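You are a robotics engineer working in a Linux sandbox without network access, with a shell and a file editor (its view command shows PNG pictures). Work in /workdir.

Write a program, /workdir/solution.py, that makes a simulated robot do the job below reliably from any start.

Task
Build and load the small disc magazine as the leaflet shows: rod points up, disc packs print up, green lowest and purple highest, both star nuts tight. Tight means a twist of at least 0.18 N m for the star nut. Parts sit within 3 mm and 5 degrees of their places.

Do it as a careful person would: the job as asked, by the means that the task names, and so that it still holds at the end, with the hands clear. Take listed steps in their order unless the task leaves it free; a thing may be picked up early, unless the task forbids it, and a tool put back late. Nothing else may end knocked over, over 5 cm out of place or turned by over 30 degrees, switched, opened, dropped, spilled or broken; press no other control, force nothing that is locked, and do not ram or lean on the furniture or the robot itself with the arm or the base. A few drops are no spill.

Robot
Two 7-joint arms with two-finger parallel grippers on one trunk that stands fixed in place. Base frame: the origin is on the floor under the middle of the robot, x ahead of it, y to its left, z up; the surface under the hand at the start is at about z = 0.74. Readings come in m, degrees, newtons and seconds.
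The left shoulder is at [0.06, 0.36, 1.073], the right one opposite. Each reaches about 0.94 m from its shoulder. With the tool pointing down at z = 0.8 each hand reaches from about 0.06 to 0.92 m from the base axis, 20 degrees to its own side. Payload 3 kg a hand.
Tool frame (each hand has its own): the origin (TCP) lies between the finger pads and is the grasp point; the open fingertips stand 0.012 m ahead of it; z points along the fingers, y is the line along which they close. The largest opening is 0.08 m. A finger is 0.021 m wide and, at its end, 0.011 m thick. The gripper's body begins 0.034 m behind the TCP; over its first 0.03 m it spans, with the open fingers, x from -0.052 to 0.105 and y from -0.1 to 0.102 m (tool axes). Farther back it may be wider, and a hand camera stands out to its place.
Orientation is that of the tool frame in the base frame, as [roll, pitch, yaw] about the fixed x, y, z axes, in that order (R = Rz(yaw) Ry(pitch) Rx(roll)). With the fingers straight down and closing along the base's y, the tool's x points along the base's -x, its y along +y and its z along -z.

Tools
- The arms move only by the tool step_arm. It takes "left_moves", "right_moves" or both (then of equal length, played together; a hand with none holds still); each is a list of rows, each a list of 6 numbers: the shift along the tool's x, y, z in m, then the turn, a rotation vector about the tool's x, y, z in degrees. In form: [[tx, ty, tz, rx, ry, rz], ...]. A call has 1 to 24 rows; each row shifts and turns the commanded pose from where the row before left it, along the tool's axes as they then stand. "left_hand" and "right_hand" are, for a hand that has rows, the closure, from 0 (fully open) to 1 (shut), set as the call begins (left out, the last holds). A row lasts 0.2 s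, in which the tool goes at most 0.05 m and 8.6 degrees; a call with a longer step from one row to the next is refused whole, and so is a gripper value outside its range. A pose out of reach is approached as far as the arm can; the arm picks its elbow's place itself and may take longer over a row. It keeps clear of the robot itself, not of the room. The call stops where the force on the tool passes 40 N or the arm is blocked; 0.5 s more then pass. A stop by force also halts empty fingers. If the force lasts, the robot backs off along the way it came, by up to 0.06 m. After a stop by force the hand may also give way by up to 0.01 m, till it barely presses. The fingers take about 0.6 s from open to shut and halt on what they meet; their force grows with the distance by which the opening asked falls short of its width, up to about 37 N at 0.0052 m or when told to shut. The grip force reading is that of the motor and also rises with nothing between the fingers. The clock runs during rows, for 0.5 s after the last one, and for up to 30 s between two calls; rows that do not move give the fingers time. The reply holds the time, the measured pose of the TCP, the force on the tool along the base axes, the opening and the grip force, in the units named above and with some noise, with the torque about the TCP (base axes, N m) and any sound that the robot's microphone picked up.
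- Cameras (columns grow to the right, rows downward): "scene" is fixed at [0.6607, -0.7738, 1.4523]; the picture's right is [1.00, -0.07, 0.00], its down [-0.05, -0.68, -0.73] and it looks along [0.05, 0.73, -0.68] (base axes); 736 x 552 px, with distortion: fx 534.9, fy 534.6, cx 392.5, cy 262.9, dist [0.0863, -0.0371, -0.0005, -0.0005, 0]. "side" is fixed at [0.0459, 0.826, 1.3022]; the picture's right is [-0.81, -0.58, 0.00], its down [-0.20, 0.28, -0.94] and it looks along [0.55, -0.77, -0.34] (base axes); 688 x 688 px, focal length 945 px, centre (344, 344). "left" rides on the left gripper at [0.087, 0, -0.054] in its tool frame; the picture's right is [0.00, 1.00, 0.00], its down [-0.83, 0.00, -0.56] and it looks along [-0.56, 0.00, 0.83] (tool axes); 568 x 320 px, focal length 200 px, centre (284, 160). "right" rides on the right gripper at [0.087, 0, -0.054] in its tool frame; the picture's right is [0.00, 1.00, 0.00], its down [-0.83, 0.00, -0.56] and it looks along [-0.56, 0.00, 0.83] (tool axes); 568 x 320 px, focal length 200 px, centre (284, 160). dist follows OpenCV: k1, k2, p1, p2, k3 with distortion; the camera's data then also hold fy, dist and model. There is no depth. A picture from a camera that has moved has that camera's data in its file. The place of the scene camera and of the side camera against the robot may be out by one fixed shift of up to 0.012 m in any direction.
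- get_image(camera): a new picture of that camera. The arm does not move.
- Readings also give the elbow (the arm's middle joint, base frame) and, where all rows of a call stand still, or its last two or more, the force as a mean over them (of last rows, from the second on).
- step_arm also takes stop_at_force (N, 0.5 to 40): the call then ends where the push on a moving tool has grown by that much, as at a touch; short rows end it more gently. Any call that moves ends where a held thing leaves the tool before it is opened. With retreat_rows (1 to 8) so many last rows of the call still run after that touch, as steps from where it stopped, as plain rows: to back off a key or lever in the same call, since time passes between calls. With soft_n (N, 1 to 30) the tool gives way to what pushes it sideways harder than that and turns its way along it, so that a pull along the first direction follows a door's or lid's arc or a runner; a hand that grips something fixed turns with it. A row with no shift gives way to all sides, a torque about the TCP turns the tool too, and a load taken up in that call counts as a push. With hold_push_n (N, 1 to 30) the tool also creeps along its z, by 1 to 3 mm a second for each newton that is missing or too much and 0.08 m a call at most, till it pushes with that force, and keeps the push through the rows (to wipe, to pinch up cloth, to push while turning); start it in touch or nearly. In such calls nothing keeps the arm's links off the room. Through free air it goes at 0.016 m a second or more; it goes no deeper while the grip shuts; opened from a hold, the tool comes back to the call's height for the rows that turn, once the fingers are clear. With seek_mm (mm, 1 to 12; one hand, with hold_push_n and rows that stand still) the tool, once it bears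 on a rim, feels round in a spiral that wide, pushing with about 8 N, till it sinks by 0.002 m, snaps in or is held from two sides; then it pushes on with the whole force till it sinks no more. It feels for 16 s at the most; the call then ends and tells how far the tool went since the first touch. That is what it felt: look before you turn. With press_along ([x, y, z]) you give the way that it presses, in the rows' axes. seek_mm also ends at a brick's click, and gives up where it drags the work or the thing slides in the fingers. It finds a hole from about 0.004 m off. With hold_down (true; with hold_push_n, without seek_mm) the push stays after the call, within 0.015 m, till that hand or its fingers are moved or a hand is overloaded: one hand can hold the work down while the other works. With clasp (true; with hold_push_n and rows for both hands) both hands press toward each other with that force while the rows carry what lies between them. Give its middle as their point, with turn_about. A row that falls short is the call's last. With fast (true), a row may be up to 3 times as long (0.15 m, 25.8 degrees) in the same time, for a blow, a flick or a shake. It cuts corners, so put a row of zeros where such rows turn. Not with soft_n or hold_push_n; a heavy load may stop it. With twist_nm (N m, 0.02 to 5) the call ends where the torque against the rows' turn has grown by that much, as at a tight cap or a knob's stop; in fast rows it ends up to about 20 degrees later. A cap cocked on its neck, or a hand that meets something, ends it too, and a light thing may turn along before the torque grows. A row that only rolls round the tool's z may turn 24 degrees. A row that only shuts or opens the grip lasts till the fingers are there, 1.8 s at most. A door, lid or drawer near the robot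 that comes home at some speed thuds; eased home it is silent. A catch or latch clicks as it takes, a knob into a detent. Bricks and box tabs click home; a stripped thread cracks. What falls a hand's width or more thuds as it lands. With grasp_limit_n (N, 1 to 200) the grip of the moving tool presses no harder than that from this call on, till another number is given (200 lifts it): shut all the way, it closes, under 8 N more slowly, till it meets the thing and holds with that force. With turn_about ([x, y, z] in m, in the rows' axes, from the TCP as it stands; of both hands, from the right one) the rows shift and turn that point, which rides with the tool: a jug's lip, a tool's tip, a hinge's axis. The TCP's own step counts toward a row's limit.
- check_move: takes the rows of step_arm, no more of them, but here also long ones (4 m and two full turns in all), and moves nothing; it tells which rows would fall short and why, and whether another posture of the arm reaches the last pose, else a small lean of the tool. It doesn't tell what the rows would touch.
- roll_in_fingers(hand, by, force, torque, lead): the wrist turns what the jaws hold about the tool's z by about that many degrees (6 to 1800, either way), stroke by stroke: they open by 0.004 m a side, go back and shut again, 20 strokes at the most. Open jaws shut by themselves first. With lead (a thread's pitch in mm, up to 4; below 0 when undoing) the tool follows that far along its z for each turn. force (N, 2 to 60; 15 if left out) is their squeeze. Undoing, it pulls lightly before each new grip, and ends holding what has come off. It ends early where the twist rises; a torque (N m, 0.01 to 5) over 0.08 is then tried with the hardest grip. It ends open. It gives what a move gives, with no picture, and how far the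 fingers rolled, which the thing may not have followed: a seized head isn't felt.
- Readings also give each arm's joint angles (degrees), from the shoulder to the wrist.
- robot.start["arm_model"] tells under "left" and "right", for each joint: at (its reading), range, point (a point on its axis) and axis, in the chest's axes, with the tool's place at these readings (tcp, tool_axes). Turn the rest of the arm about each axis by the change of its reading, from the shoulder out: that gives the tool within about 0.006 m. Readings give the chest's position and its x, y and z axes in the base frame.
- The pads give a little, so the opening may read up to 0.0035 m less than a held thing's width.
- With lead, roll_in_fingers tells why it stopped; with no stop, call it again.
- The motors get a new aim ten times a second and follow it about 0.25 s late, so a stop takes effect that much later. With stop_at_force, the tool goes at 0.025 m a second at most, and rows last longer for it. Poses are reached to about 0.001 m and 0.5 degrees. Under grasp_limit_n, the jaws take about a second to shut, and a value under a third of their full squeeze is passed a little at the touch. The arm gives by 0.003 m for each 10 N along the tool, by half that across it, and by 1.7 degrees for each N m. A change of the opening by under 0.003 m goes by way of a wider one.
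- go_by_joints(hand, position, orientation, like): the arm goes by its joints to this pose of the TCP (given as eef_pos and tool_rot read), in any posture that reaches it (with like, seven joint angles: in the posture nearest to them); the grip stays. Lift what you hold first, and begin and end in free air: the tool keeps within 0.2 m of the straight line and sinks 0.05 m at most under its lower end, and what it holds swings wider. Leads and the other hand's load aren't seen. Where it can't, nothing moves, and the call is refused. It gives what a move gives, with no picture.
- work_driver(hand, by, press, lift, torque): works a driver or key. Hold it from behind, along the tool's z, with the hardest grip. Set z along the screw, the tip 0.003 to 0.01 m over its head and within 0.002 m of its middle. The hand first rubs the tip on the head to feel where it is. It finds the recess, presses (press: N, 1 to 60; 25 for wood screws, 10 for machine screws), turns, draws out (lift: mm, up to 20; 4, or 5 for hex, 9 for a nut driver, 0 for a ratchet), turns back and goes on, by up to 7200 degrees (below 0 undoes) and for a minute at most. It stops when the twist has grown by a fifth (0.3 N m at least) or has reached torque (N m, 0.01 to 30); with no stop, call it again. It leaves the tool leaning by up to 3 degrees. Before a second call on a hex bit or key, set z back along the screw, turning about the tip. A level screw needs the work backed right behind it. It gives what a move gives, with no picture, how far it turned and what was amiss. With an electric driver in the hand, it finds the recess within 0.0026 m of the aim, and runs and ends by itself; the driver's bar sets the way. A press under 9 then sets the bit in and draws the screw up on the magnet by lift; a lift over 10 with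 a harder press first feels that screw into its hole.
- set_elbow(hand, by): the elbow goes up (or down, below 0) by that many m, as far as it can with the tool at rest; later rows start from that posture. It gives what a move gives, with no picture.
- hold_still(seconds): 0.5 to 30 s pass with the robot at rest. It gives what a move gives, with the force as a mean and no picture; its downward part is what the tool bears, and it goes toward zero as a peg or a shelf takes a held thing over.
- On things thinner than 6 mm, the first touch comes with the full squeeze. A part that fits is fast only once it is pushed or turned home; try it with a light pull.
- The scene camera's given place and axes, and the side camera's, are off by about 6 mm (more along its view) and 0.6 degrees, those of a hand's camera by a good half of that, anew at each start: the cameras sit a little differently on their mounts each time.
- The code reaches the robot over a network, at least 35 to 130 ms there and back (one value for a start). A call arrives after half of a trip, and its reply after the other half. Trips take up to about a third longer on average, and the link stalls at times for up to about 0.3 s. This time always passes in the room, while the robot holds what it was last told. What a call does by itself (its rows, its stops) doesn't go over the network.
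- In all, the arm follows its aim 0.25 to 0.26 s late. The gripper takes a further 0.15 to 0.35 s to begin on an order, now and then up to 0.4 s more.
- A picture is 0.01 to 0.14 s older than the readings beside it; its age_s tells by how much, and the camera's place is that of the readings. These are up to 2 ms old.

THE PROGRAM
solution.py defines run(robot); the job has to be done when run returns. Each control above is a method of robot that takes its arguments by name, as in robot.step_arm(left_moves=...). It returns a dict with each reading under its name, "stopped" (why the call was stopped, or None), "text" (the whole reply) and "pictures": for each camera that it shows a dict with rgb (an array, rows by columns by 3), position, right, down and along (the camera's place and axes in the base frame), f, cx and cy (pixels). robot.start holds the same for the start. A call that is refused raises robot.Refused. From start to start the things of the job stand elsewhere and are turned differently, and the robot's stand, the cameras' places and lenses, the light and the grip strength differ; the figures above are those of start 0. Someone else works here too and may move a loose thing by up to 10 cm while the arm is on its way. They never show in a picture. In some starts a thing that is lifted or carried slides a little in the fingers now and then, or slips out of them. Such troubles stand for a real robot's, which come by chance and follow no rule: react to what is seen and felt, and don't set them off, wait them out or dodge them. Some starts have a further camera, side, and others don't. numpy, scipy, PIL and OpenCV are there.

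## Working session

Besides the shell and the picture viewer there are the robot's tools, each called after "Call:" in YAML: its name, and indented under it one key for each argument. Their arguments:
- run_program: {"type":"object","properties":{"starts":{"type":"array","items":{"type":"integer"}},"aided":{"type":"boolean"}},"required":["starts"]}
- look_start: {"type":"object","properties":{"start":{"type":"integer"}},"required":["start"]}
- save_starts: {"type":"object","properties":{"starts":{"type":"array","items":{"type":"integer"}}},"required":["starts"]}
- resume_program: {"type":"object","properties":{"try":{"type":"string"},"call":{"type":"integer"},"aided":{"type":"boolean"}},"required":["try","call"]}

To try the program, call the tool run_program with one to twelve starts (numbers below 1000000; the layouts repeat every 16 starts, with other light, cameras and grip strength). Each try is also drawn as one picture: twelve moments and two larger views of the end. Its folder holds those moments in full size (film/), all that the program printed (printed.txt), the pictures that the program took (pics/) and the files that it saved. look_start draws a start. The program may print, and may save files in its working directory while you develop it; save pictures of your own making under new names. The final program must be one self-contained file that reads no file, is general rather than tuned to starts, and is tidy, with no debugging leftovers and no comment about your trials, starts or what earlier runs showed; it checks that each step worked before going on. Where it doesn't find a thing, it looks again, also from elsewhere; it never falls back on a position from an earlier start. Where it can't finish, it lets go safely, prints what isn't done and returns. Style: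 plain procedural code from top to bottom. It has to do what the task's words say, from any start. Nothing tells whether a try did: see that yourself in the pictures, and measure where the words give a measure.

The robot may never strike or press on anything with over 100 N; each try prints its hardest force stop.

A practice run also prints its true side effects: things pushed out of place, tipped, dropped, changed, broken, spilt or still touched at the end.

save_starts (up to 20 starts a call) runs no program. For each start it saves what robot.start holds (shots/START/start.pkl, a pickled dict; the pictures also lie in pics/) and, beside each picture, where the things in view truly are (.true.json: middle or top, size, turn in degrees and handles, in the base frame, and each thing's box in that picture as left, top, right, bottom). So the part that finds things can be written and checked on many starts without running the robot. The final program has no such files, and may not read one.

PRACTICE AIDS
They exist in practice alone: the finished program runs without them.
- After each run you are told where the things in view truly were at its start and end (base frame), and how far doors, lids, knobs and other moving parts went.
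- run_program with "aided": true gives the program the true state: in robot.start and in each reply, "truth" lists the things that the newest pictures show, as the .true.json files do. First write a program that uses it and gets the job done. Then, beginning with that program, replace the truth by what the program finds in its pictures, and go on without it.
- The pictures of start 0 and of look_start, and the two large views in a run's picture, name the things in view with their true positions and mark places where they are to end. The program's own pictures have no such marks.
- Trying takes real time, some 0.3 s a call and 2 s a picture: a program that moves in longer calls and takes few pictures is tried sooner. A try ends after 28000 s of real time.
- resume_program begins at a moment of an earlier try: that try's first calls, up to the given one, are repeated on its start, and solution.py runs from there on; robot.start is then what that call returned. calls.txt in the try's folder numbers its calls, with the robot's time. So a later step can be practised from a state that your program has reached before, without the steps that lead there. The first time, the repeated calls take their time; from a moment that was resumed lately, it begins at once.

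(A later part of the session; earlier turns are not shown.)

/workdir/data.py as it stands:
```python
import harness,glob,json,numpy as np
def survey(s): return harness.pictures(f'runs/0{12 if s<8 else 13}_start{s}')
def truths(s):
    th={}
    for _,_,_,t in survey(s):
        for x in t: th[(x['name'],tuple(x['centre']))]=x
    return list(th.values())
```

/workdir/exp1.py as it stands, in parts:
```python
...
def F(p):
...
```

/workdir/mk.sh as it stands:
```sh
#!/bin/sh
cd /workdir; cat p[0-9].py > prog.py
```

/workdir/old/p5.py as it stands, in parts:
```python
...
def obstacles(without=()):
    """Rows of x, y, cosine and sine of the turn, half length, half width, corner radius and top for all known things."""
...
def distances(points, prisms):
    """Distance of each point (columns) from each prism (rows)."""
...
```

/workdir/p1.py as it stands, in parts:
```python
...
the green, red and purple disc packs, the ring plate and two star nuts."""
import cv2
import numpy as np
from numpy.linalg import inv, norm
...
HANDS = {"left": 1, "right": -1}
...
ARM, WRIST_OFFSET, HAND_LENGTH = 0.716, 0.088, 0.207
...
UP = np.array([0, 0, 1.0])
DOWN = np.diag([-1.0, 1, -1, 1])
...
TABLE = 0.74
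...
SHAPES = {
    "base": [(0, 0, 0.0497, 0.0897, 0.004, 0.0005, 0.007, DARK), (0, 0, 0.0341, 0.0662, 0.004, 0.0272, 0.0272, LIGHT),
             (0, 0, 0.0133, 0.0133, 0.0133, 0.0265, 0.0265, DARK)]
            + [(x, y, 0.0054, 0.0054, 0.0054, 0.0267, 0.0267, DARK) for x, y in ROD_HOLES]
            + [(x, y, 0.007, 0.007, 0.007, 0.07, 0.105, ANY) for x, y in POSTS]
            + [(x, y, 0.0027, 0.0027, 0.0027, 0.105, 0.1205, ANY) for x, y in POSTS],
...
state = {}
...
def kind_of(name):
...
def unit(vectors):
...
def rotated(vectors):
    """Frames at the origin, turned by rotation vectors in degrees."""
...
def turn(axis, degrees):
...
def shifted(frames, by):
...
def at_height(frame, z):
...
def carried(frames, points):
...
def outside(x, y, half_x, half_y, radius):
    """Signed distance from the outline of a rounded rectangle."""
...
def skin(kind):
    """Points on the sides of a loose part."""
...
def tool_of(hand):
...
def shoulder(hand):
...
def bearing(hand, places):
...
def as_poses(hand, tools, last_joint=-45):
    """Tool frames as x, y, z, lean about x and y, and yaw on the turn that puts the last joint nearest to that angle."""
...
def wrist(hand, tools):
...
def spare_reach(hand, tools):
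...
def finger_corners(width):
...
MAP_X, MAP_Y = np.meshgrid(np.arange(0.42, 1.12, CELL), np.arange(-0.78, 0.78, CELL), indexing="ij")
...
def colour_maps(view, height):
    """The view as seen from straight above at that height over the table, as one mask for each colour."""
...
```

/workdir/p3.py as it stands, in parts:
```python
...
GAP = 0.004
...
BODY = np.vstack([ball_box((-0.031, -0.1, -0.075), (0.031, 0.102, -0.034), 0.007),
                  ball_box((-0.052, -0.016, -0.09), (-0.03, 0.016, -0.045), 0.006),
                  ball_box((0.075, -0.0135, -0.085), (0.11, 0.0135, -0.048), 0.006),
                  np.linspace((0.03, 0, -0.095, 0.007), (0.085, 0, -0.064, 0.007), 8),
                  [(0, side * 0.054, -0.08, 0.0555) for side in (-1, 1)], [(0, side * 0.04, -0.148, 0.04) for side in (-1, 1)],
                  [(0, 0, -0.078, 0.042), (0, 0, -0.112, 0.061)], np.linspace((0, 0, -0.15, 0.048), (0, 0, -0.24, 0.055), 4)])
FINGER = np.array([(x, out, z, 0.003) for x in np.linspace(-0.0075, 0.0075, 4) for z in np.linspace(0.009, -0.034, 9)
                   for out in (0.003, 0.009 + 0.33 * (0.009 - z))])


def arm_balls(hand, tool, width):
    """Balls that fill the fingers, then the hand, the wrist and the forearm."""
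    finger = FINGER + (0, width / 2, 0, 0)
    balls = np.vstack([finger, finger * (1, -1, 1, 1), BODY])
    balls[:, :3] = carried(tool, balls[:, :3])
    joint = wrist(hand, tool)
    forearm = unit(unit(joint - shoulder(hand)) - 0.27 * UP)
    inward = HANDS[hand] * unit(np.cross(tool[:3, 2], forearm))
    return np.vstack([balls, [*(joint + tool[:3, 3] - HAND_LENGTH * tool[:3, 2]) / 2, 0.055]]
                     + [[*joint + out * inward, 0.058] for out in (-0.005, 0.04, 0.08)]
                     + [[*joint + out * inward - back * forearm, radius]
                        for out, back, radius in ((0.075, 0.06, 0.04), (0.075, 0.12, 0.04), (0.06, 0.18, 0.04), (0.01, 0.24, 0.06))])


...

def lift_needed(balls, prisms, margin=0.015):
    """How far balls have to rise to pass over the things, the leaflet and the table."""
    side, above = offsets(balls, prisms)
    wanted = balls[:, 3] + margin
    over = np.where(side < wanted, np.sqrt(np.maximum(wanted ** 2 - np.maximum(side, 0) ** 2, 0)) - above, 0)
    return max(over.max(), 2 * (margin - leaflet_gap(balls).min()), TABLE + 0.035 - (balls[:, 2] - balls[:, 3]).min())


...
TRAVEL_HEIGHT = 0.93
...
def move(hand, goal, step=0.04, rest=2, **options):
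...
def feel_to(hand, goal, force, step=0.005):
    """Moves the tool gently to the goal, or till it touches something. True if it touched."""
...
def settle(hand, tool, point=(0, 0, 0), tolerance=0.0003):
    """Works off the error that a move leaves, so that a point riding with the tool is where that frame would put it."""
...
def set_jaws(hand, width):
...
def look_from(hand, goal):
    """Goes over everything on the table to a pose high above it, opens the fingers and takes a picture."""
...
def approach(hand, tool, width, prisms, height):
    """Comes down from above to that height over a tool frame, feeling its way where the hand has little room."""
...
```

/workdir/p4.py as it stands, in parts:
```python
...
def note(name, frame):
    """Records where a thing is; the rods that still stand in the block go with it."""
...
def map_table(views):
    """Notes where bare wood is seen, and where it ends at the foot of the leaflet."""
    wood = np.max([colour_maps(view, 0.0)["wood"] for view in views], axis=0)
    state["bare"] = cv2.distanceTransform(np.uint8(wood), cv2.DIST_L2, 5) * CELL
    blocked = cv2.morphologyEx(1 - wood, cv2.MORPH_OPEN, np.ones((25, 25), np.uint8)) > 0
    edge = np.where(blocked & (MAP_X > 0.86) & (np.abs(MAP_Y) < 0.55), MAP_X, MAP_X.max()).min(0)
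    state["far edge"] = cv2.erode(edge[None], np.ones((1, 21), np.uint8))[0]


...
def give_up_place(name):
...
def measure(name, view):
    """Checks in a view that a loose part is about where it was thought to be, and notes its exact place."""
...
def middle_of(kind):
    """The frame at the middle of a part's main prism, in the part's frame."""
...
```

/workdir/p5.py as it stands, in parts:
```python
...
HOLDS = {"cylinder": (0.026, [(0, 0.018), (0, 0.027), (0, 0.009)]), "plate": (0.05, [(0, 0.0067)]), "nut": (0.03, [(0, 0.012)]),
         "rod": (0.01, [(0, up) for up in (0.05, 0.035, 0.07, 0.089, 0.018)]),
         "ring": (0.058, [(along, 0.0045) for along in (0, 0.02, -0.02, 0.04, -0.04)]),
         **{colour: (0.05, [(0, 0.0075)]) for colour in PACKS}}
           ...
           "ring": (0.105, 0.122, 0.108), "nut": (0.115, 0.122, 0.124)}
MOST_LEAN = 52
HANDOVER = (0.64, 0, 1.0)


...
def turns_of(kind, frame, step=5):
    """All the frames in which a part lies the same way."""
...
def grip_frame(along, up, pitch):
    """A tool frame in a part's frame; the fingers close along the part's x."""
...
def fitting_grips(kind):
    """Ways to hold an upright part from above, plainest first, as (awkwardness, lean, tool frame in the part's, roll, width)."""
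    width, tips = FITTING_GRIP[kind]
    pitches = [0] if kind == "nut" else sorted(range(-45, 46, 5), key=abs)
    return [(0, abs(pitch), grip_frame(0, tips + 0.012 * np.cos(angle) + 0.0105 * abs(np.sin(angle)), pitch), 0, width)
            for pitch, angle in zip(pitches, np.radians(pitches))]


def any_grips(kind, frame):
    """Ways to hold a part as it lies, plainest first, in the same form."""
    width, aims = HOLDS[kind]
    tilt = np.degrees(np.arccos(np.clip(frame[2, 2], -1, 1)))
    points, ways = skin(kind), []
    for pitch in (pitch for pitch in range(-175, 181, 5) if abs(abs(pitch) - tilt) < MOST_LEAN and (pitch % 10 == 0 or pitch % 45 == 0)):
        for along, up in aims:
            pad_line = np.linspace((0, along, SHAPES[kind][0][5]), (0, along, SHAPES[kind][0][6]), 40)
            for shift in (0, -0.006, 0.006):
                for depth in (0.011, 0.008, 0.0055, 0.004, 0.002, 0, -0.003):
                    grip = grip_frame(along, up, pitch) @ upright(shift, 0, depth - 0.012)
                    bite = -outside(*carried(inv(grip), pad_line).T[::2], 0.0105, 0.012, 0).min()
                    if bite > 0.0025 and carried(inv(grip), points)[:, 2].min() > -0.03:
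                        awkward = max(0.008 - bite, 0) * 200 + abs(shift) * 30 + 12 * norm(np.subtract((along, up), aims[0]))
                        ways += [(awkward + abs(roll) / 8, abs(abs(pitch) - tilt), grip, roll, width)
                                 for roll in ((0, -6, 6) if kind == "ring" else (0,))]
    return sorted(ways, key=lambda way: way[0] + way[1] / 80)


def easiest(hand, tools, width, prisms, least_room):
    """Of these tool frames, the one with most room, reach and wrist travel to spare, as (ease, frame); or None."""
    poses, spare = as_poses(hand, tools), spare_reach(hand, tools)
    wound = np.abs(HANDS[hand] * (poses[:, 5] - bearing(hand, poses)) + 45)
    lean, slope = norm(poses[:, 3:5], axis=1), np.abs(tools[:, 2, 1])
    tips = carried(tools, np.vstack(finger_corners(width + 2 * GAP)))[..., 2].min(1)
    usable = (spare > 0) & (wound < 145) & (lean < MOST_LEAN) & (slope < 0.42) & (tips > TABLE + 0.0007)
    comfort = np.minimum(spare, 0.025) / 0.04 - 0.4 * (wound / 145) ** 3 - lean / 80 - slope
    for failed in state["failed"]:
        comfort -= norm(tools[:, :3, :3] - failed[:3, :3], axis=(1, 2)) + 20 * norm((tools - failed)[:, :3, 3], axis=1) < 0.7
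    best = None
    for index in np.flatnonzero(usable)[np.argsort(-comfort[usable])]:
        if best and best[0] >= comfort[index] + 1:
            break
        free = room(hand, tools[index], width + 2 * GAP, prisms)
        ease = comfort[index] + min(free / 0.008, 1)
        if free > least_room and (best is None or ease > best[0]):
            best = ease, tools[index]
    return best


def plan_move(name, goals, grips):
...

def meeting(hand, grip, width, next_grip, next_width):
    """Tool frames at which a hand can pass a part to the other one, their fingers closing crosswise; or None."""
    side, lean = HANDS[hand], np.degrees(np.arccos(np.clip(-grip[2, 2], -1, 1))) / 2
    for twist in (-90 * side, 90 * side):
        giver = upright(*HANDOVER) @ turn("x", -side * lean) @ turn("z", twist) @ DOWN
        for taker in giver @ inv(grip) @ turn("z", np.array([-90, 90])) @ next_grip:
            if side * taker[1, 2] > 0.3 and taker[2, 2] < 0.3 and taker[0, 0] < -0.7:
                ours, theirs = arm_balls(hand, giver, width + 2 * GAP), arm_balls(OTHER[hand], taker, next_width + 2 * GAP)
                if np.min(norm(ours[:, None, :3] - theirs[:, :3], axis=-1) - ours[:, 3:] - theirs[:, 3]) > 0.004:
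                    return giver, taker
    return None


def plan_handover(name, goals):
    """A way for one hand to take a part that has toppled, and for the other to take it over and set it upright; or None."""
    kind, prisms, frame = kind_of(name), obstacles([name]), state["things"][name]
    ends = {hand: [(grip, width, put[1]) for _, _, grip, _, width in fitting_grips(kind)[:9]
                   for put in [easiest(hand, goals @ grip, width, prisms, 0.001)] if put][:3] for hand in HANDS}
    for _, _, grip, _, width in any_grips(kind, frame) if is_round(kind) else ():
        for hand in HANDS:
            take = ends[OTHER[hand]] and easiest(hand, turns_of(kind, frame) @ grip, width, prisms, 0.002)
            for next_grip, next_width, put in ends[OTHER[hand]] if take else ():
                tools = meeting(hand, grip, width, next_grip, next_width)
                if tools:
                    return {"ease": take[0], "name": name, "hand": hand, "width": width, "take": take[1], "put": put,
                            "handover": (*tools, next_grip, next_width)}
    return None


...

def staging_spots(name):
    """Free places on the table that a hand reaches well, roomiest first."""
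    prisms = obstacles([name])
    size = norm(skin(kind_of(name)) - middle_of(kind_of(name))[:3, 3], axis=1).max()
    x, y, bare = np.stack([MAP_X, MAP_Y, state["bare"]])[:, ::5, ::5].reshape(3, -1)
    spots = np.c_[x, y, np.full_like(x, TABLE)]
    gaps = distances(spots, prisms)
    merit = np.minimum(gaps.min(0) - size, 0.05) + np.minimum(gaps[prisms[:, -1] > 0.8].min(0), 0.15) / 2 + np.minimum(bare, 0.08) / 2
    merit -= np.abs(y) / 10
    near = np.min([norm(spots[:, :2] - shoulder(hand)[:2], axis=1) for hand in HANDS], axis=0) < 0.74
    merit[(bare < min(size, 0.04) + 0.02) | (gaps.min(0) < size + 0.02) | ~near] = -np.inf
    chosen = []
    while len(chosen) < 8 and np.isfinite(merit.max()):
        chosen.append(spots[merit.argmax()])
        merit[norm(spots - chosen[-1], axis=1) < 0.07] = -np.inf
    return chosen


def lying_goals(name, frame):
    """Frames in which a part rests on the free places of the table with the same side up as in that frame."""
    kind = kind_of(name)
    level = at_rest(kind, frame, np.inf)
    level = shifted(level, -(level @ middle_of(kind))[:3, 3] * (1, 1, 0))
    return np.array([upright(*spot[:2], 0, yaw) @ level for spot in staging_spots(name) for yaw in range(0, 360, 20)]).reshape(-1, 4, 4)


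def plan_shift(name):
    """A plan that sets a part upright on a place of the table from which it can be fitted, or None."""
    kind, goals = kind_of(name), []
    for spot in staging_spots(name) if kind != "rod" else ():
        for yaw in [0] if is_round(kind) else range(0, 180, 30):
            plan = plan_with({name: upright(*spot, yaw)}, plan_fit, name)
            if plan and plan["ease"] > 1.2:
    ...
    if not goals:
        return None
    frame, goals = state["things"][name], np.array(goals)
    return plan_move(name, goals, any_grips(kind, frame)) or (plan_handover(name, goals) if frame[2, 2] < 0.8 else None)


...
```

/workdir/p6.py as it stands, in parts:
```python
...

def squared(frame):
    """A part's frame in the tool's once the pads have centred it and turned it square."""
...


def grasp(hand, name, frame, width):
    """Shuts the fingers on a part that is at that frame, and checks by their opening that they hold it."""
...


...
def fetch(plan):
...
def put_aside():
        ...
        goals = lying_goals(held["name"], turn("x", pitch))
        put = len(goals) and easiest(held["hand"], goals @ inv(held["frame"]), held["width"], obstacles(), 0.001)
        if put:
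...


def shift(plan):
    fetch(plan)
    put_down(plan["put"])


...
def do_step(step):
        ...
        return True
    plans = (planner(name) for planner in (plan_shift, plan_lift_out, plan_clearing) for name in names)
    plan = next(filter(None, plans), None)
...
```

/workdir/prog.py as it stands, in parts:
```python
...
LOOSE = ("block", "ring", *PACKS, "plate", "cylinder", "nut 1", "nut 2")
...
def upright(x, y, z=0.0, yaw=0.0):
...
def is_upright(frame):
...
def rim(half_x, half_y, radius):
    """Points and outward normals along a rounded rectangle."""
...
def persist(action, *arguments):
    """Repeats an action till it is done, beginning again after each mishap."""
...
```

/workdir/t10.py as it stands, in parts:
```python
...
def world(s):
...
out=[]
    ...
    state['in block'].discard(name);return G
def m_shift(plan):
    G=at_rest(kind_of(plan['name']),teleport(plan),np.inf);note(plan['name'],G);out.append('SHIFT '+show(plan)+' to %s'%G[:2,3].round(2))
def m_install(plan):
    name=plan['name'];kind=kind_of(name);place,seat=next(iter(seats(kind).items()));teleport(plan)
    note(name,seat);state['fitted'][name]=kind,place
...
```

```bash
cd /workdir && python - <<'EOF'
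s=open('p4.py').read()
s=s.replace('''    wood = np.max([colour_maps(view, 0.0)["wood"] for view in views], axis=0)
''','''    maps = [colour_maps(view, 0.0) for view in views]
    wood, seen = np.max([masks["wood"] for masks in maps], axis=0), np.max([sum(masks.values()) for masks in maps], axis=0)
''').replace("cv2.morphologyEx(1 - wood,","cv2.morphologyEx(seen - wood,")
open('p4.py','w').write(s)

s=open('p3.py').read()
old=s[s.index("def arm_balls("):s.index("def lift_needed(")]
new='''def arm_balls(hand, tools, width):
    """Balls that fill the fingers, then the hand, the wrist and the forearm."""
    finger = FINGER + (0, width / 2, 0, 0)
    balls = np.vstack([finger, finger * (1, -1, 1, 1), BODY])
    joint, axis = wrist(hand, tools), tools[..., :3, 2]
    forearm = unit(unit(joint - shoulder(hand)) - 0.27 * UP)
    inward = HANDS[hand] * unit(np.cross(axis, forearm))
    link = (joint + tools[..., :3, 3] - HAND_LENGTH * axis) / 2
    arm = np.stack([link] + [joint + out * inward - back * forearm for out, back, _ in FOREARM], -2)
    centres = np.concatenate([carried(tools, balls[:, :3]), arm], -2)
    radii = np.r_[balls[:, 3], 0.055, FOREARM[:, 2]]
    return np.concatenate([centres, np.broadcast_to(radii[:, None], centres.shape[:-1] + (1,))], -1)


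def leaflet_gap(balls):
    x, y, z, radius = balls.T
    return 0.85 * (np.interp(y, MAP_Y[0], state["far edge"]) - x) + 0.5 * (z - TABLE) - radius - 0.005


def gaps_of(balls, prisms):
    """The distance of each ball from the things on the table and from the leaflet, up to 2 cm."""
    gaps = np.minimum(leaflet_gap(balls), 0.02)
    low = balls[:, 2] - balls[:, 3] < prisms[:, -1].max() + 0.02
    gaps[low] = np.minimum(gaps[low], distances(balls[low], prisms).min(0) - balls[low, 3])
    return gaps


def room(hand, tool, width, prisms):
    """The least distance of the arm from the things on the table and from the leaflet, and of the hand's body from the table."""
    balls = arm_balls(hand, tool, width)
    return min(gaps_of(balls, prisms).min(), (balls[:, 2] - balls[:, 3])[2 * len(FINGER):].min() - TABLE - 0.004)


'''
s=s.replace(old,new)
s=s.replace('''                   for out in (0.003, 0.009 + 0.33 * (0.009 - z))])
''','''                   for out in (0.003, 0.009 + 0.33 * (0.009 - z))])

# Balls of wrist and forearm: how far inward along the sixth joint's axis, how far back along the forearm, and radius.
FOREARM = np.array([(-0.005, 0, 0.058), (0.04, 0, 0.058), (0.08, 0, 0.058),
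                    (0.075, 0.06, 0.04), (0.075, 0.12, 0.04), (0.06, 0.18, 0.04), (0.01, 0.24, 0.06)])
''')
open('p3.py','w').write(s)

s=open('p5.py').read()
old=s[s.index("def any_grips("):s.index("def meeting(")]
new='''def any_grips(kind, frame):
    """Ways to hold a part as it lies, plainest first, in the same form. The pads must reach well onto its sides."""
    width, aims = HOLDS[kind]
    tilt = np.degrees(np.arccos(np.clip(frame[2, 2], -1, 1)))
    points, ways = skin(kind), []
    pitches = [pitch for pitch in range(-175, 181, 5) if abs(abs(pitch) - tilt) < MOST_LEAN and (pitch % 10 == 0 or pitch % 45 == 0)]
    for pitch, (along, up), shift, roll in itertools.product(pitches, aims, (0, -0.006, 0.006), (0, -4, 4, -8, 8) if tilt < 1 else (0,)):
        sides = [(side * width / 2, along, z) for side in (-1, 1) for z in np.linspace(*SHAPES[kind][0][5:7], 40)]
        grips = grip_frame(along, up, pitch) @ turn("x", roll) @ shifted(np.eye(4), [(shift, 0, -0.001 - back) for back in BACKS])
        x, _, z = np.moveaxis(carried(inv(grips), sides), -1, 0)
        bites = -outside(x, z, 0.0105, 0.012, 0).reshape(-1, 2, 40).min(2).max(1)
        for grip, bite, nearest in zip(grips, bites, carried(inv(grips), points)[..., 2].min(1)):
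            if bite > 0.0025 and nearest > -0.03:
                awkward = 200 * max(0.008 - bite, 0) + 30 * abs(shift) + 12 * norm(np.subtract((along, up), aims[0])) + abs(roll) / 10
                ways.append((awkward, abs(abs(pitch) - tilt), grip, width))
    return sorted(ways, key=lambda way: way[0] + way[1] / 80)


def easiest(hand, tools, opening, prisms, least_room):
    """Of these tool frames, the one with most room, reach and wrist travel to spare, as (ease, frame); or None."""
    poses, spare = as_poses(hand, tools), spare_reach(hand, tools)
    wound = np.abs(HANDS[hand] * (poses[:, 5] - bearing(hand, poses)) + 45)
    lean = norm(poses[:, 3:5], axis=1)
    tips = carried(tools, np.vstack(finger_corners(opening)))[..., 2].min(1)
    usable = np.flatnonzero((spare > 0) & (wound < 145) & (lean < MOST_LEAN) & (tips > TABLE + 0.0007))
    if not len(usable):
        return None
    few = arm_balls(hand, tools[usable], opening)[:, np.r_[0:2 * len(FINGER):18, -16:0]]
    usable = usable[gaps_of(few.reshape(-1, 4), prisms).reshape(len(few), -1).min(1) > least_room]
    comfort = np.minimum(spare, 0.025) / 0.04 - 0.4 * (wound / 145) ** 3 - lean / 80 - np.abs(tools[:, 2, 1])
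    for failed in state["failed"]:
        comfort -= norm(tools[:, :3, :3] - failed[:3, :3], axis=(1, 2)) + 20 * norm((tools - failed)[:, :3, 3], axis=1) < 0.7
    best = None
    for index in usable[np.argsort(-comfort[usable])]:
        if best and best[0] >= comfort[index] + 1:
            break
        free = room(hand, tools[index], opening, prisms)
        ease = comfort[index] + min(free / 0.008, 1)
        if free > least_room and (best is None or ease > best[0]):
            best = ease, tools[index]
    return best


def easiest_take(name, hand, grip, width, prisms):
    tools = turns_of(kind_of(name), state["things"][name]) @ grip
    tools = tools[np.abs(tools[:, 2, 1]) < 0.42]
    return len(tools) and easiest(hand, tools, width + 2 * GAP, prisms, 0.002)


def squared(frame):
    """A part's frame in the tool's once the pads have centred it and turned it square."""
    axis = unit(frame[:3, 2] * (1, 0, 1))
    across = np.array([0, np.copysign(1, frame[1, 0]), 0])
    return np.vstack([np.c_[across, np.cross(axis, across), axis, frame[:3, 3] * (1, 0, 1)], (0, 0, 0, 1)])


def plan_move(name, goals, grips):
    """The easiest way for one hand to take a part from where it is to one of the goal frames, or None."""
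    prisms, best = obstacles([name]), None
    for awkward, lean, grip, width in grips:
        if best and best["ease"] > 3.25 - awkward - lean / 40:
            break
        puts = goals @ inv(squared(inv(grip)))
        for hand in HANDS if puts[:, 2, 2].min() < -np.cos(np.radians(MOST_LEAN)) else ():
            take = easiest_take(name, hand, grip, width, prisms)
            put = take and easiest(hand, puts, width + 2 * GAP, prisms, 0.001)
            if put and (best is None or take[0] + put[0] - awkward > best["ease"]):
                best = {"ease": take[0] + put[0] - awkward, "name": name, "hand": hand, "width": width, "take": take[1], "put": put[1]}
    return best


'''
s=s.replace(old,new)
s=s.replace("way[0] + way[1] / 80)","way[0] + way[1] / 40)")
s=s.replace("MOST_LEAN = 52\n","MOST_LEAN = 52\nBACKS = (0, 0.003, 0.0055, 0.007, 0.009, 0.011, 0.014)\n")
s=s.replace("(awkwardness, lean, tool frame in the part's, roll, width)","(awkwardness, lean, tool frame in the part's, width)").replace("pitch), 0, width)","pitch), width)")
s=s.replace('''for _, _, grip, _, width in fitting_grips(kind)[:9]
                   for put in [easiest(hand, goals @ grip, width, prisms, 0.001)]''','''for _, _, grip, width in fitting_grips(kind)[:9]
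                   for put in [easiest(hand, goals @ grip, width + 2 * GAP, prisms, 0.001)]''')
s=s.replace("for _, _, grip, _, width in any_grips","for _, _, grip, width in any_grips")
s=s.replace("easiest(hand, turns_of(kind, frame) @ grip, width, prisms, 0.002)","easiest_take(name, hand, grip, width, prisms)")
old=s[s.index("def staging_spots("):s.index("def lying_goals(")]
new='''def handiness(spots, prisms):
    """How good places on the table are to take a part from: roomy, far from tall things and from the edge, and within reach."""
    gaps = distances(spots * (1, 1, 0) + TABLE * UP, prisms)
    far = np.min([norm(spots[:, :2] - shoulder(hand)[:2], axis=1) for hand in HANDS], axis=0)
    return (np.minimum(gaps.min(0), 0.08) + np.minimum(gaps[prisms[:, -1] > 0.8].min(0), 0.15) / 2 - np.abs(spots[:, 1]) / 10
            - np.maximum(far - 0.74, 0) - 2 * np.maximum(0.61 - spots[:, 0], 0))


def staging_spots(name):
    """Free places on the table, handiest first."""
    prisms = obstacles([name])
    size = norm(skin(kind_of(name)) - middle_of(kind_of(name))[:3, 3], axis=1).max()
    x, y, bare = np.stack([MAP_X, MAP_Y, state["bare"]])[:, ::5, ::5].reshape(3, -1)
    spots = np.c_[x, y, np.full_like(x, TABLE)][bare > min(size, 0.04) + 0.02]
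    spots = spots[distances(spots, prisms).min(0) > size + 0.02]
    spots, chosen = spots[np.argsort(-handiness(spots, prisms))], []
    while len(spots) and len(chosen) < 8:
        chosen.append(spots[0])
        spots = spots[norm(spots - spots[0], axis=1) > 0.07]
    return chosen


'''
s=s.replace(old,new)
s+='''

def plan_drag(name):
    """A plan that draws a part with the shut fingertips on top of it to a handier place, or None."""
    kind, frame, prisms = kind_of(name), state["things"][name], obstacles([name])
    points, middle = carried(frame, skin(kind)), (frame @ middle_of(kind))[:3, 3]
    top = min(points[:, 2].max(), middle[2] + SHAPES[kind][0][2])
    leans = [np.multiply(lean, (np.cos(way), np.sin(way), 0)) for lean in (1, 15, 30, 45) for way in np.radians(range(0, 360, 30))]
    tools = (rotated(leans)[:, None] @ turn("z", np.arange(0, 360, 15)) @ DOWN).reshape(-1, 4, 4)
    corners = carried(tools, np.vstack(finger_corners(0)))
    low = np.exp(-(corners[..., 2:] - corners[..., 2:].min(1, keepdims=True)) / 0.002)
    tips = np.c_[np.sum(low * corners, 1)[:, :2] / low.sum(1), corners[..., 2].min(1)]
    aims = carried(frame, [(0, along, 0) for along in (-0.037, 0.037)]) if kind == "ring" else [middle]
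    tools = np.concatenate([shifted(tools, (*aim[:2], top) - tips) for aim in aims])
    pulls = np.array([(length * np.cos(way), length * np.sin(way), 0) for length in (0.03, 0.06, 0.09) for way in np.radians(range(0, 360, 15))])
    gains = handiness(middle + pulls, prisms) - handiness(middle[None], prisms) - norm(pulls, axis=1) / 10
    least = min(distances(points, prisms).min() - 0.0005, 0.003)
    for index in np.argsort(-gains)[:np.sum(gains > 0.005)]:
        steps = np.linspace(0, pulls[index], 7)[1:]
        if distances(np.vstack(points + steps[:, None]), prisms).min() > least:
            for hand in sorted(HANDS, key=lambda hand: norm(middle - shoulder(hand))):
                start = easiest(hand, tools[spare_reach(hand, shifted(tools, steps[-1])) > 0], 0, prisms, 0.002)
                if start and all(room(hand, tool, 0, prisms) > 0.002 for tool in shifted(start[1], steps)):
                    return {"name": name, "hand": hand, "take": start[1], "pull": pulls[index]}
    return None
'''
open('p5.py','w').write(s)

s=open('p6.py').read()
s=s.replace(s[s.index("def squared("):s.index("def grasp(")],"")
s=s.replace('''goals @ inv(held["frame"]), held["width"], obstacles()''','''goals @ inv(held["frame"]), held["opening"], obstacles()''')
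s=s.replace('''def shift(plan):
    fetch(plan)
''','''def drag(plan):
    """Sets the shut fingertips on a part and draws it over the table."""
    name, hand, tool = plan["name"], plan["hand"], plan["take"]
    print("DBG drag", name, hand, as_poses(hand, tool).round(3), plan["pull"].round(3))
    measure(name, look_from(hand, at_height(tool, TRAVEL_HEIGHT)))
    set_jaws(hand, 0)
    state["failed"].append(tool)
    approach(hand, tool, 0, obstacles([name]), 0.03)
    settle(hand, shifted(tool, 0.03 * UP), tolerance=0.001)
    if not feel_to(hand, shifted(tool, -0.012 * UP), 2.5, 0.003):
        give_up_place(name)
    goal = shifted(tool_of(hand), plan["pull"])
    move(hand, goal, 0.004, hold_push_n=3, press_along=(-goal[2, :3]).tolist())
    state["missing"][name] = shifted(state["things"].pop(name), plan["pull"])


def shift(plan):
    if "pull" in plan:
        return drag(plan)
    fetch(plan)
''')
s=s.replace("(plan_shift, plan_lift_out, plan_clearing)","(plan_shift, plan_lift_out, plan_drag, plan_clearing)")
open('p6.py','w').write(s)
s=open('p1.py').read()
s=s.replace("import cv2\n","import itertools\n\nimport cv2\n")
open('p1.py','w').write(s)
s=open('t10.py').read()
s=s.replace("def m_shift(plan):\n","def m_shift(plan):\n    if 'pull' in plan:\n        note(plan['name'],shifted(state['things'][plan['name']],plan['pull']));out.append('DRAG %s %s %s'%(plan['name'],plan['pull'].round(2),as_poses(plan['hand'],plan['take'])[3:].round()));return\n")
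open('t10.py','w').write(s)
EOF
./mk.sh; rm v/world*.pkl; export OMP_NUM_THREADS=1; (timeout 570 python t10.py 0 1 2 3 4 5 6 7 8 > v/o1.txt 2>&1 &  timeout 570 python t10.py 9 10 11 12 13 14 15 > v/o2.txt 2>&1; wait); cat v/o1.txt v/o2.txt
```

```text
0 18 SHIFT nut 1:r e3.2 l0 y83>l0 y90 to [0.62 0.17]; SHIFT nut 2:r e1.2 l20 y26>l20 y70 to [ 0.6  -0.03]
1 35 SHIFT plate:l e2.0 l20 y-189>l20 y-90 to [ 0.62 -0.04]; SHIFT ring:r e1.8 l10 y85>l10 y60 to [ 0.62 -0.21]; SHIFT nut 1:l e1.5 l20 y-17>l20 y-50 to [0.62 0.33]; SHIFT nut 2:l e3.0 l10 y-2>l10 y-70 to [ 0.74 -0.04]
2 7 
3 8 
4 39 DRAG plate [-0.   -0.06  0.  ] [ 13.  -7. 150.]; SHIFT nut 2:l e2.2 l0 y2>l0 y-70 to [0.6  0.03]; STUCK There is no way to take the nut.
5 14 SHIFT ring:l e2.5 l0 y-77>l0 y-60 to [0.62 0.3 ]
6 9 SHIFT ring:r e2.2 l0 y116>l0 y90 to [0.62 0.14]
7 13 
8 15 SHIFT green:r e3.0 l10 y7>l10 y50 to [ 0.8  -0.28]; SHIFT nut 1:r e3.1 l0 y66>l0 y90 to [0.62 0.11]; SHIFT nut 2:l e2.2 l30 y-183>l30 y-50 to [0.66 0.35]
9 55 SHIFT cylinder:l e3.2 l0 y-58>l0 y-70 to [0.62 0.11]; SHIFT nut 1:r e2.7 l20 y-2>l20 y90 to [0.62 0.18]; DRAG ring [-0.   -0.09  0.  ] [ -0. -15. 165.]
10 29 STUCK There is no way to take the cylinder.
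11 25 SHIFT green:r e3.0 l10 y15>l10 y49 to [ 0.8 -0.3]; SHIFT ring:r e1.0 l20 y60>l20 y60 to [ 0.62 -0.15]; SHIFT nut 1:l e0.1 l13 y-19>l10 y-50 to [0.66 0.29]; SHIFT nut 2:l e-0.8 l31 y-206>l30 y-70 to [0.62 0.2 ]
12 11 SHIFT nut 2:r e3.0 l10 y34>l10 y50 to [ 0.61 -0.34]
13 15 SHIFT green:r e0.9 l45 y188>l45 y49 to [ 0.65 -0.3 ]; SHIFT nut 1:l e1.4 l30 y-195>l30 y-50 to [0.61 0.32]
14 16 SHIFT red:l e0.9 l10 y-186>l10 y-50 to [0.62 0.33]; SHIFT nut 2:r e3.0 l10 y2>l10 y90 to [0.62 0.18]
15 53 SHIFT cylinder:l e1.0 l40 y-160>l40 y-50 to [0.63 0.39]; SHIFT red:r e1.2 l40 y177>l40 y70 to [ 0.63 -0.1 ]; SHIFT nut 1:l e0.8 l10 y-200>l10 y-50 to [0.65 0.33]
```

```bash
cd /workdir && cat > t11.py <<'EOF'
from t10 import *
def upto(s,n=12):
    world(s)
    try:
        for step in range(n):persist(do_step,step)
    except Stuck as e:print(s,e)
def culprit(hand,tool,width,name):
    balls=arm_balls(hand,tool,width);res=[]
    for n in state['things']:
        if n==name:continue
        d=(distances(balls,obstacles(set(state['things'])-{n}))-balls[:,3]).min(0);res.append((d.min(),n,d.argmin()))
    g=leaflet_gap(balls);res.append((g.min(),'leaflet',g.argmin()))
    d,n,i=min(res);nb=2*len(FINGER)
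    return round(float(d)*1000,1),n,'finger' if i<nb else BODY[i-nb].round(3).tolist() if i<nb+len(BODY) else 'arm%d'%(i-nb-len(BODY))
def best_takes(name,width,tips,pitches=range(-65,66,5),rolls=(0,-4,4,-8,8,-12,12,-20,20,-30,30)):
    kind=kind_of(name);F=state['things'][name];prisms=obstacles([name]);res=[]
    for hand in HANDS:
      for pitch in pitches:
        a=np.radians(abs(pitch))
        for roll in rolls:
          tools=turns_of(kind,F)@grip_frame(0,tips+.012*np.cos(a)+.0105*np.sin(a),pitch)@turn('x',roll)
          poses=as_poses(hand,tools);sp=spare_reach(hand,tools);w=np.abs(HANDS[hand]*(poses[:,5]-bearing(hand,poses))+45)
          for i in np.flatnonzero((sp>0)&(w<155)):
            res.append((room(hand,tools[i],width,prisms),hand,pitch,roll,round(poses[i,5]),round(w[i]),round(sp[i]*1000),tools[i]))
    res.sort(key=lambda r:-r[0]);print(name,width,tips,F[:2,3],'base',state['things']['base'][:2,3],len(res))
    for roll in (0,4,8,12,20,30):
      for r in [r for r in res if abs(r[3])==roll][:2]:print('  ',r[1:7],culprit(r[1],r[7],width,name))
if __name__=='__main__':
    world(10);best_takes('cylinder',.016,.0385);best_takes('cylinder',.034,.026)
    upto(4,9);print({k:v[:2,3] for k,v in state['things'].items()});best_takes('nut 1',.038,.006);best_takes('nut 1',0,.017)
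EOF
OMP_NUM_THREADS=1 timeout 570 python t11.py
```

```text
cylinder 0.016 0.0385 [0.865 0.229] base [0.73 0.02] 7294
   ('left', 5, 0, -178, 124, 1) (3.8, 'rod 2', [0.0, -0.054, -0.08, 0.056])
   ('left', -5, 0, -3, 51, 1) (1.9, 'rod 4', [0.0, -0.054, -0.08, 0.056])
   ('left', -5, 4, 2, 56, 3) (3.9, 'rod 1', [0.0, 0.054, -0.08, 0.056])
   ('left', 5, -4, -178, 124, 3) (3.9, 'rod 1', [0.0, -0.054, -0.08, 0.056])
   ('left', -5, 8, -3, 51, 3) (5.7, 'rod 4', [0.0, -0.054, -0.08, 0.056])
   ('left', 5, -8, -183, 129, 3) (5.7, 'rod 4', [0.0, 0.054, -0.08, 0.056])
   ('left', 5, -12, -189, 134, 0) (6.1, 'rod 4', [0.0, 0.054, -0.08, 0.056])
   ('left', -5, 12, -4, 51, 4) (5.0, 'rod 1', [0.0, 0.054, -0.08, 0.056])
   ('left', 5, -20, -184, 130, 3) (4.2, 'rod 1', [0.0, -0.054, -0.08, 0.056])
   ('left', 10, -20, -185, 131, 18) (-0.7, 'rod 1', [0.0, -0.054, -0.08, 0.056])
   ('left', 5, -30, -184, 130, 1) (5.9, 'rod 1', [0.0, -0.054, -0.08, 0.056])
   ('left', 10, -30, -191, 136, 6) (1.4, 'rod 3', [0.0, 0.054, -0.08, 0.056])
cylinder 0.034 0.026 [0.865 0.229] base [0.73 0.02] 7132
   ('left', -10, 0, 2, 56, 15) (-5.7, 'rod 2', [0.0, 0.054, -0.08, 0.056])
   ('left', 10, 0, -178, 124, 15) (-5.7, 'rod 2', [0.0, -0.054, -0.08, 0.056])
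   ('left', -5, 4, 2, 56, 2) (1.1, 'rod 1', [0.0, 0.054, -0.08, 0.056])
   ('left', 5, -4, -178, 124, 2) (1.1, 'rod 1', [0.0, -0.054, -0.08, 0.056])
   ('left', -5, 8, -3, 51, 2) (2.2, 'rod 4', [0.0, -0.054, -0.08, 0.056])
   ('left', 5, -8, -183, 129, 2) (2.2, 'rod 4', [0.0, 0.054, -0.08, 0.056])
   ('left', -5, 12, -4, 51, 2) (3.9, 'rod 1', [0.0, 0.054, -0.08, 0.056])
   ('left', 5, -12, -184, 129, 2) (3.9, 'rod 1', [0.0, -0.054, -0.08, 0.056])
   ('left', 5, -20, -184, 130, 2) (2.2, 'rod 2', [0.0, 0.0, -0.112, 0.061])
   ('left', -5, 20, 1, 55, 7) (-2.6, 'rod 1', [0.0, 0.054, -0.08, 0.056])
   ('left', 5, -30, -179, 125, 7) (-1.6, 'rod 1', [0.0, -0.054, -0.08, 0.056])
   ('left', 10, -30, -186, 131, 12) (-4.4, 'rod 3', [0.0, 0.054, -0.08, 0.056])
{'base': array([0.73, 0.07]), 'cylinder': array([0.73, 0.07]), 'plate': array([0.73, 0.07]), 'green': array([0.73, 0.07]), 'red': array([0.73, 0.07]), 'purple': array([0.73, 0.07]), 'ring': array([ 0.806, -0.177]), 'nut 1': array([0.9  , 0.094]), 'nut 2': array([0.6 , 0.03]), 'block': array([0.712, 0.286]), 'rod 2': array([0.712, 0.045]), 'rod 3': array([0.748, 0.045]), 'rod 4': array([0.748, 0.096]), 'rod 1': array([0.712, 0.096])}
nut 1 0.038 0.006 [0.9   0.094] base [0.73 0.07] 1558
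   ('left', -45, 0, -46, 17, 0) (-15.2, 'base', 'arm2')
   ('left', 60, 0, -206, 143, 2) (-24.2, 'base', 'arm2')
   ('left', -45, -4, -49, 13, 1) (-16.6, 'base', 'arm2')
   ('left', -45, 4, -43, 20, 0) (-13.9, 'base', 'arm2')
   ('left', 45, -8, -214, 152, 3) (-23.0, 'base', 'arm2')
   ('left', -40, -8, -48, 14, 1) (-23.7, 'base', 'arm2')
   ('left', 45, -12, -216, 153, 0) (-12.2, 'base', 'arm2')
   ('left', 50, -12, -217, 154, 3) (-16.4, 'base', 'arm2')
   ('left', 50, -20, -215, 153, 1) (-4.5, 'base', 'arm2')
   ('left', 55, -20, -216, 154, 3) (-6.7, 'base', 'arm2')
   ('left', 40, -30, -197, 135, 1) (-12.6, 'base', 'arm2')
   ('left', 45, -30, -204, 141, 1) (-7.5, 'base', 'arm2')
nut 1 0 0.017 [0.9   0.094] base [0.73 0.07] 1950
   ('left', -40, 0, -41, 22, 2) (-9.1, 'base', 'arm2')
   ('left', -45, 0, -46, 17, 3) (-6.2, 'base', 'arm2')
   ('left', -40, -4, -50, 13, 0) (-3.2, 'base', 'arm2')
   ('left', -40, 4, -37, 25, 2) (-7.5, 'base', 'arm2')
   ('left', -40, -8, -53, 9, 1) (-5.7, 'base', 'arm2')
   ('left', 40, -8, -214, 151, 2) (-6.3, 'base', 'arm2')
   ('left', 45, -12, -216, 153, 3) (-3.7, 'base', 'arm2')
   ('left', 40, -12, -210, 148, 2) (-5.7, 'base', 'arm2')
   ('left', 45, -20, -214, 152, 0) (7.4, 'base', 'arm2')
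   ('left', 50, -20, -215, 153, 4) (2.2, 'base', 'arm2')
   ('left', -30, -30, -88, 25, 0) (-1.2, 'base', 'arm2')
   ('left', 30, 30, 92, 155, 0) (-1.2, 'base', 'arm2')
```

```bash
cd /workdir && python - <<'EOF'
s=open('p5.py').read()
old=s[s.index("def plan_drag("):]
new='''def plan_drag(name):
    """A plan that draws a part with the shut fingertips on top of it to a handier place, or None."""
    kind, frame, prisms = kind_of(name), state["things"][name], obstacles([name])
    points, middle = carried(frame, skin(kind)), (frame @ middle_of(kind))[:3, 3]
    top = points[:, 2].max() if is_upright(frame) else min(points[:, 2].max(), middle[2] + SHAPES[kind][0][2])
    leans = [(lean * np.cos(way), lean * np.sin(way), 0) for lean in range(1, MOST_LEAN, 5) for way in np.radians(range(0, 360, 8))]
    tools = (rotated(leans)[:, None] @ turn("z", np.arange(0, 360, 15)) @ DOWN).reshape(-1, 4, 4)
    corners = carried(tools, np.vstack(finger_corners(0)))
    low = np.exp((corners[..., 2:].min(1, keepdims=True) - corners[..., 2:]) / 0.002)
    tips = np.c_[np.sum(low * corners, 1)[:, :2] / low.sum(1), corners[..., 2].min(1)]
    aims = carried(frame, [(0, -0.037, 0), (0, 0.037, 0)]) if kind == "ring" else [middle]
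    starts = [(*start, hand) for hand in HANDS for aim in aims
              for start in [easiest(hand, shifted(tools, (*aim[:2], top) - tips), 0, prisms, 0.002)] if start]
    pulls = carried(turn("z", np.arange(0, 360, 15)), [(0.03, 0, 0), (0.06, 0, 0), (0.09, 0, 0)]).reshape(-1, 3)
    gains = handiness(middle + pulls, prisms) - handiness(middle[None], prisms) - norm(pulls, axis=1) / 10
    least = min(distances(points, prisms).min() - 0.0005, 0.003)
    for pull in pulls[np.argsort(-gains)[:np.sum(gains > 0.005)]]:
        steps = np.linspace(0, pull, 10)[1:]
        for _, start, hand in sorted(starts, key=lambda start: -start[0]):
            if (distances(np.vstack(points + steps[:, None]), prisms).min() > least
                    and all(room(hand, tool, 0, prisms) > 0.002 and spare_reach(hand, tool) > 0 for tool in shifted(start, steps))):
                return {"name": name, "hand": hand, "take": start, "pull": pull}
    return None
'''
s=s.replace(old,new)
s=s.replace('''    return plan_move(name, goals, any_grips(kind, frame)) or (plan_handover(name, goals) if frame[2, 2] < 0.8 else None)
''','''    plan = plan_move(name, goals, any_grips(kind, frame))
    return plan or (plan_move(name, goals, fitting_grips(kind)) if frame[2, 2] > 0.9 else plan_handover(name, goals))
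''')
open('p5.py','w').write(s)
EOF
./mk.sh
cat > t12.py <<'EOF'
from t10 import *
RANGE={'block':(.71,.85,.08,.42),'ring':(.62,.9,-.54,-.03),'green':(.57,.92,-.35,0),'red':(.56,.93,-.4,.22),'purple':(.58,.9,-.53,.05),'plate':(.56,.9,-.1,.36),'cylinder':(.56,.94,-.2,.32),'nut':(.58,.92,-.54,.26)}
def foot(n,F):
    x,y,hx,hy,r=SHAPES[kind_of(n)][0][:5];p=rim(hx,hy,r)[0];p=np.c_[p,np.zeros(len(p))];return carried(F,np.vstack([p,p/2]))
def random_world(seed):
    rng=np.random.default_rng(seed);s=seed%16;world(s);B=state['things']['base'];state['things']={'base':B}
    for n in LOOSE:
        k=kind_of(n);x0,x1,y0,y1=RANGE[k]
        while True:
            F=upright(rng.uniform(x0,x1),rng.uniform(y0,y1),TABLE,rng.uniform(-125,-50) if k=='block' else rng.uniform(0,180));p=foot(n,F)
            th=state['things']
            if np.hypot(F[0,3]-.06,abs(F[1,3])-.36)>.885 or p[:,0].min()<.54:continue
            if (np.interp(p[:,1],MAP_Y[0],state['far edge'])-p[:,0]).min()<.04:continue
            if distances(p,obstacles(set(th)-{'base'})).min()<.004:continue
            if len(th)>1 and distances(p,obstacles(['base'])).min()<.025:continue
            note(n,F);break
    bare=np.minimum(MAP_X-.53,state['far edge'][None]-MAP_X);bare=np.minimum(bare,.6-np.abs(MAP_Y))
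    d=distances(np.c_[MAP_X.ravel(),MAP_Y.ravel(),np.full(MAP_X.size,TABLE)],obstacles()).min(0).reshape(MAP_X.shape)
    state['bare']=np.maximum(np.minimum(bare,d-.005),0)
if __name__=='__main__':
  for s in range(int(sys.argv[1]),int(sys.argv[2])):
    random_world(s);t0=time.time();out.clear()
    try:
        for step in range(12):persist(do_step,step)
    except Stuck as e:out.append('STUCK %s'%e)
    print(s,round(time.time()-t0),'; '.join(out),flush=True)
EOF
export OMP_NUM_THREADS=1; (nohup python t12.py 0 40 > v/r1.txt 2>&1 &) ; timeout 570 python t10.py 4 9 10 11
```

```text
4 45 DRAG plate [-0.   -0.06  0.  ] [ 22. -14. 150.]; SHIFT nut 2:l e2.2 l0 y2>l0 y-70 to [0.6  0.03]; STUCK There is no way to take the nut.
9 59 SHIFT cylinder:l e3.2 l0 y-58>l0 y-70 to [0.62 0.11]; SHIFT nut 1:r e2.7 l20 y-2>l20 y90 to [0.62 0.18]; DRAG ring [-0.   -0.09  0.  ] [ 15. -22.  30.]
10 30 SHIFT cylinder:l e1.8 l5 y-178>l5 y-30 to [0.7  0.44]; SHIFT nut 2:r e3.0 l10 y44>l10 y49 to [ 0.66 -0.29]
11 28 SHIFT green:r e3.0 l10 y15>l10 y49 to [ 0.8 -0.3]; SHIFT ring:r e1.0 l20 y60>l20 y60 to [ 0.62 -0.15]; SHIFT nut 1:l e0.1 l13 y-19>l10 y-50 to [0.66 0.29]; SHIFT nut 2:l e-0.8 l31 y-206>l30 y-70 to [0.62 0.2 ]
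```

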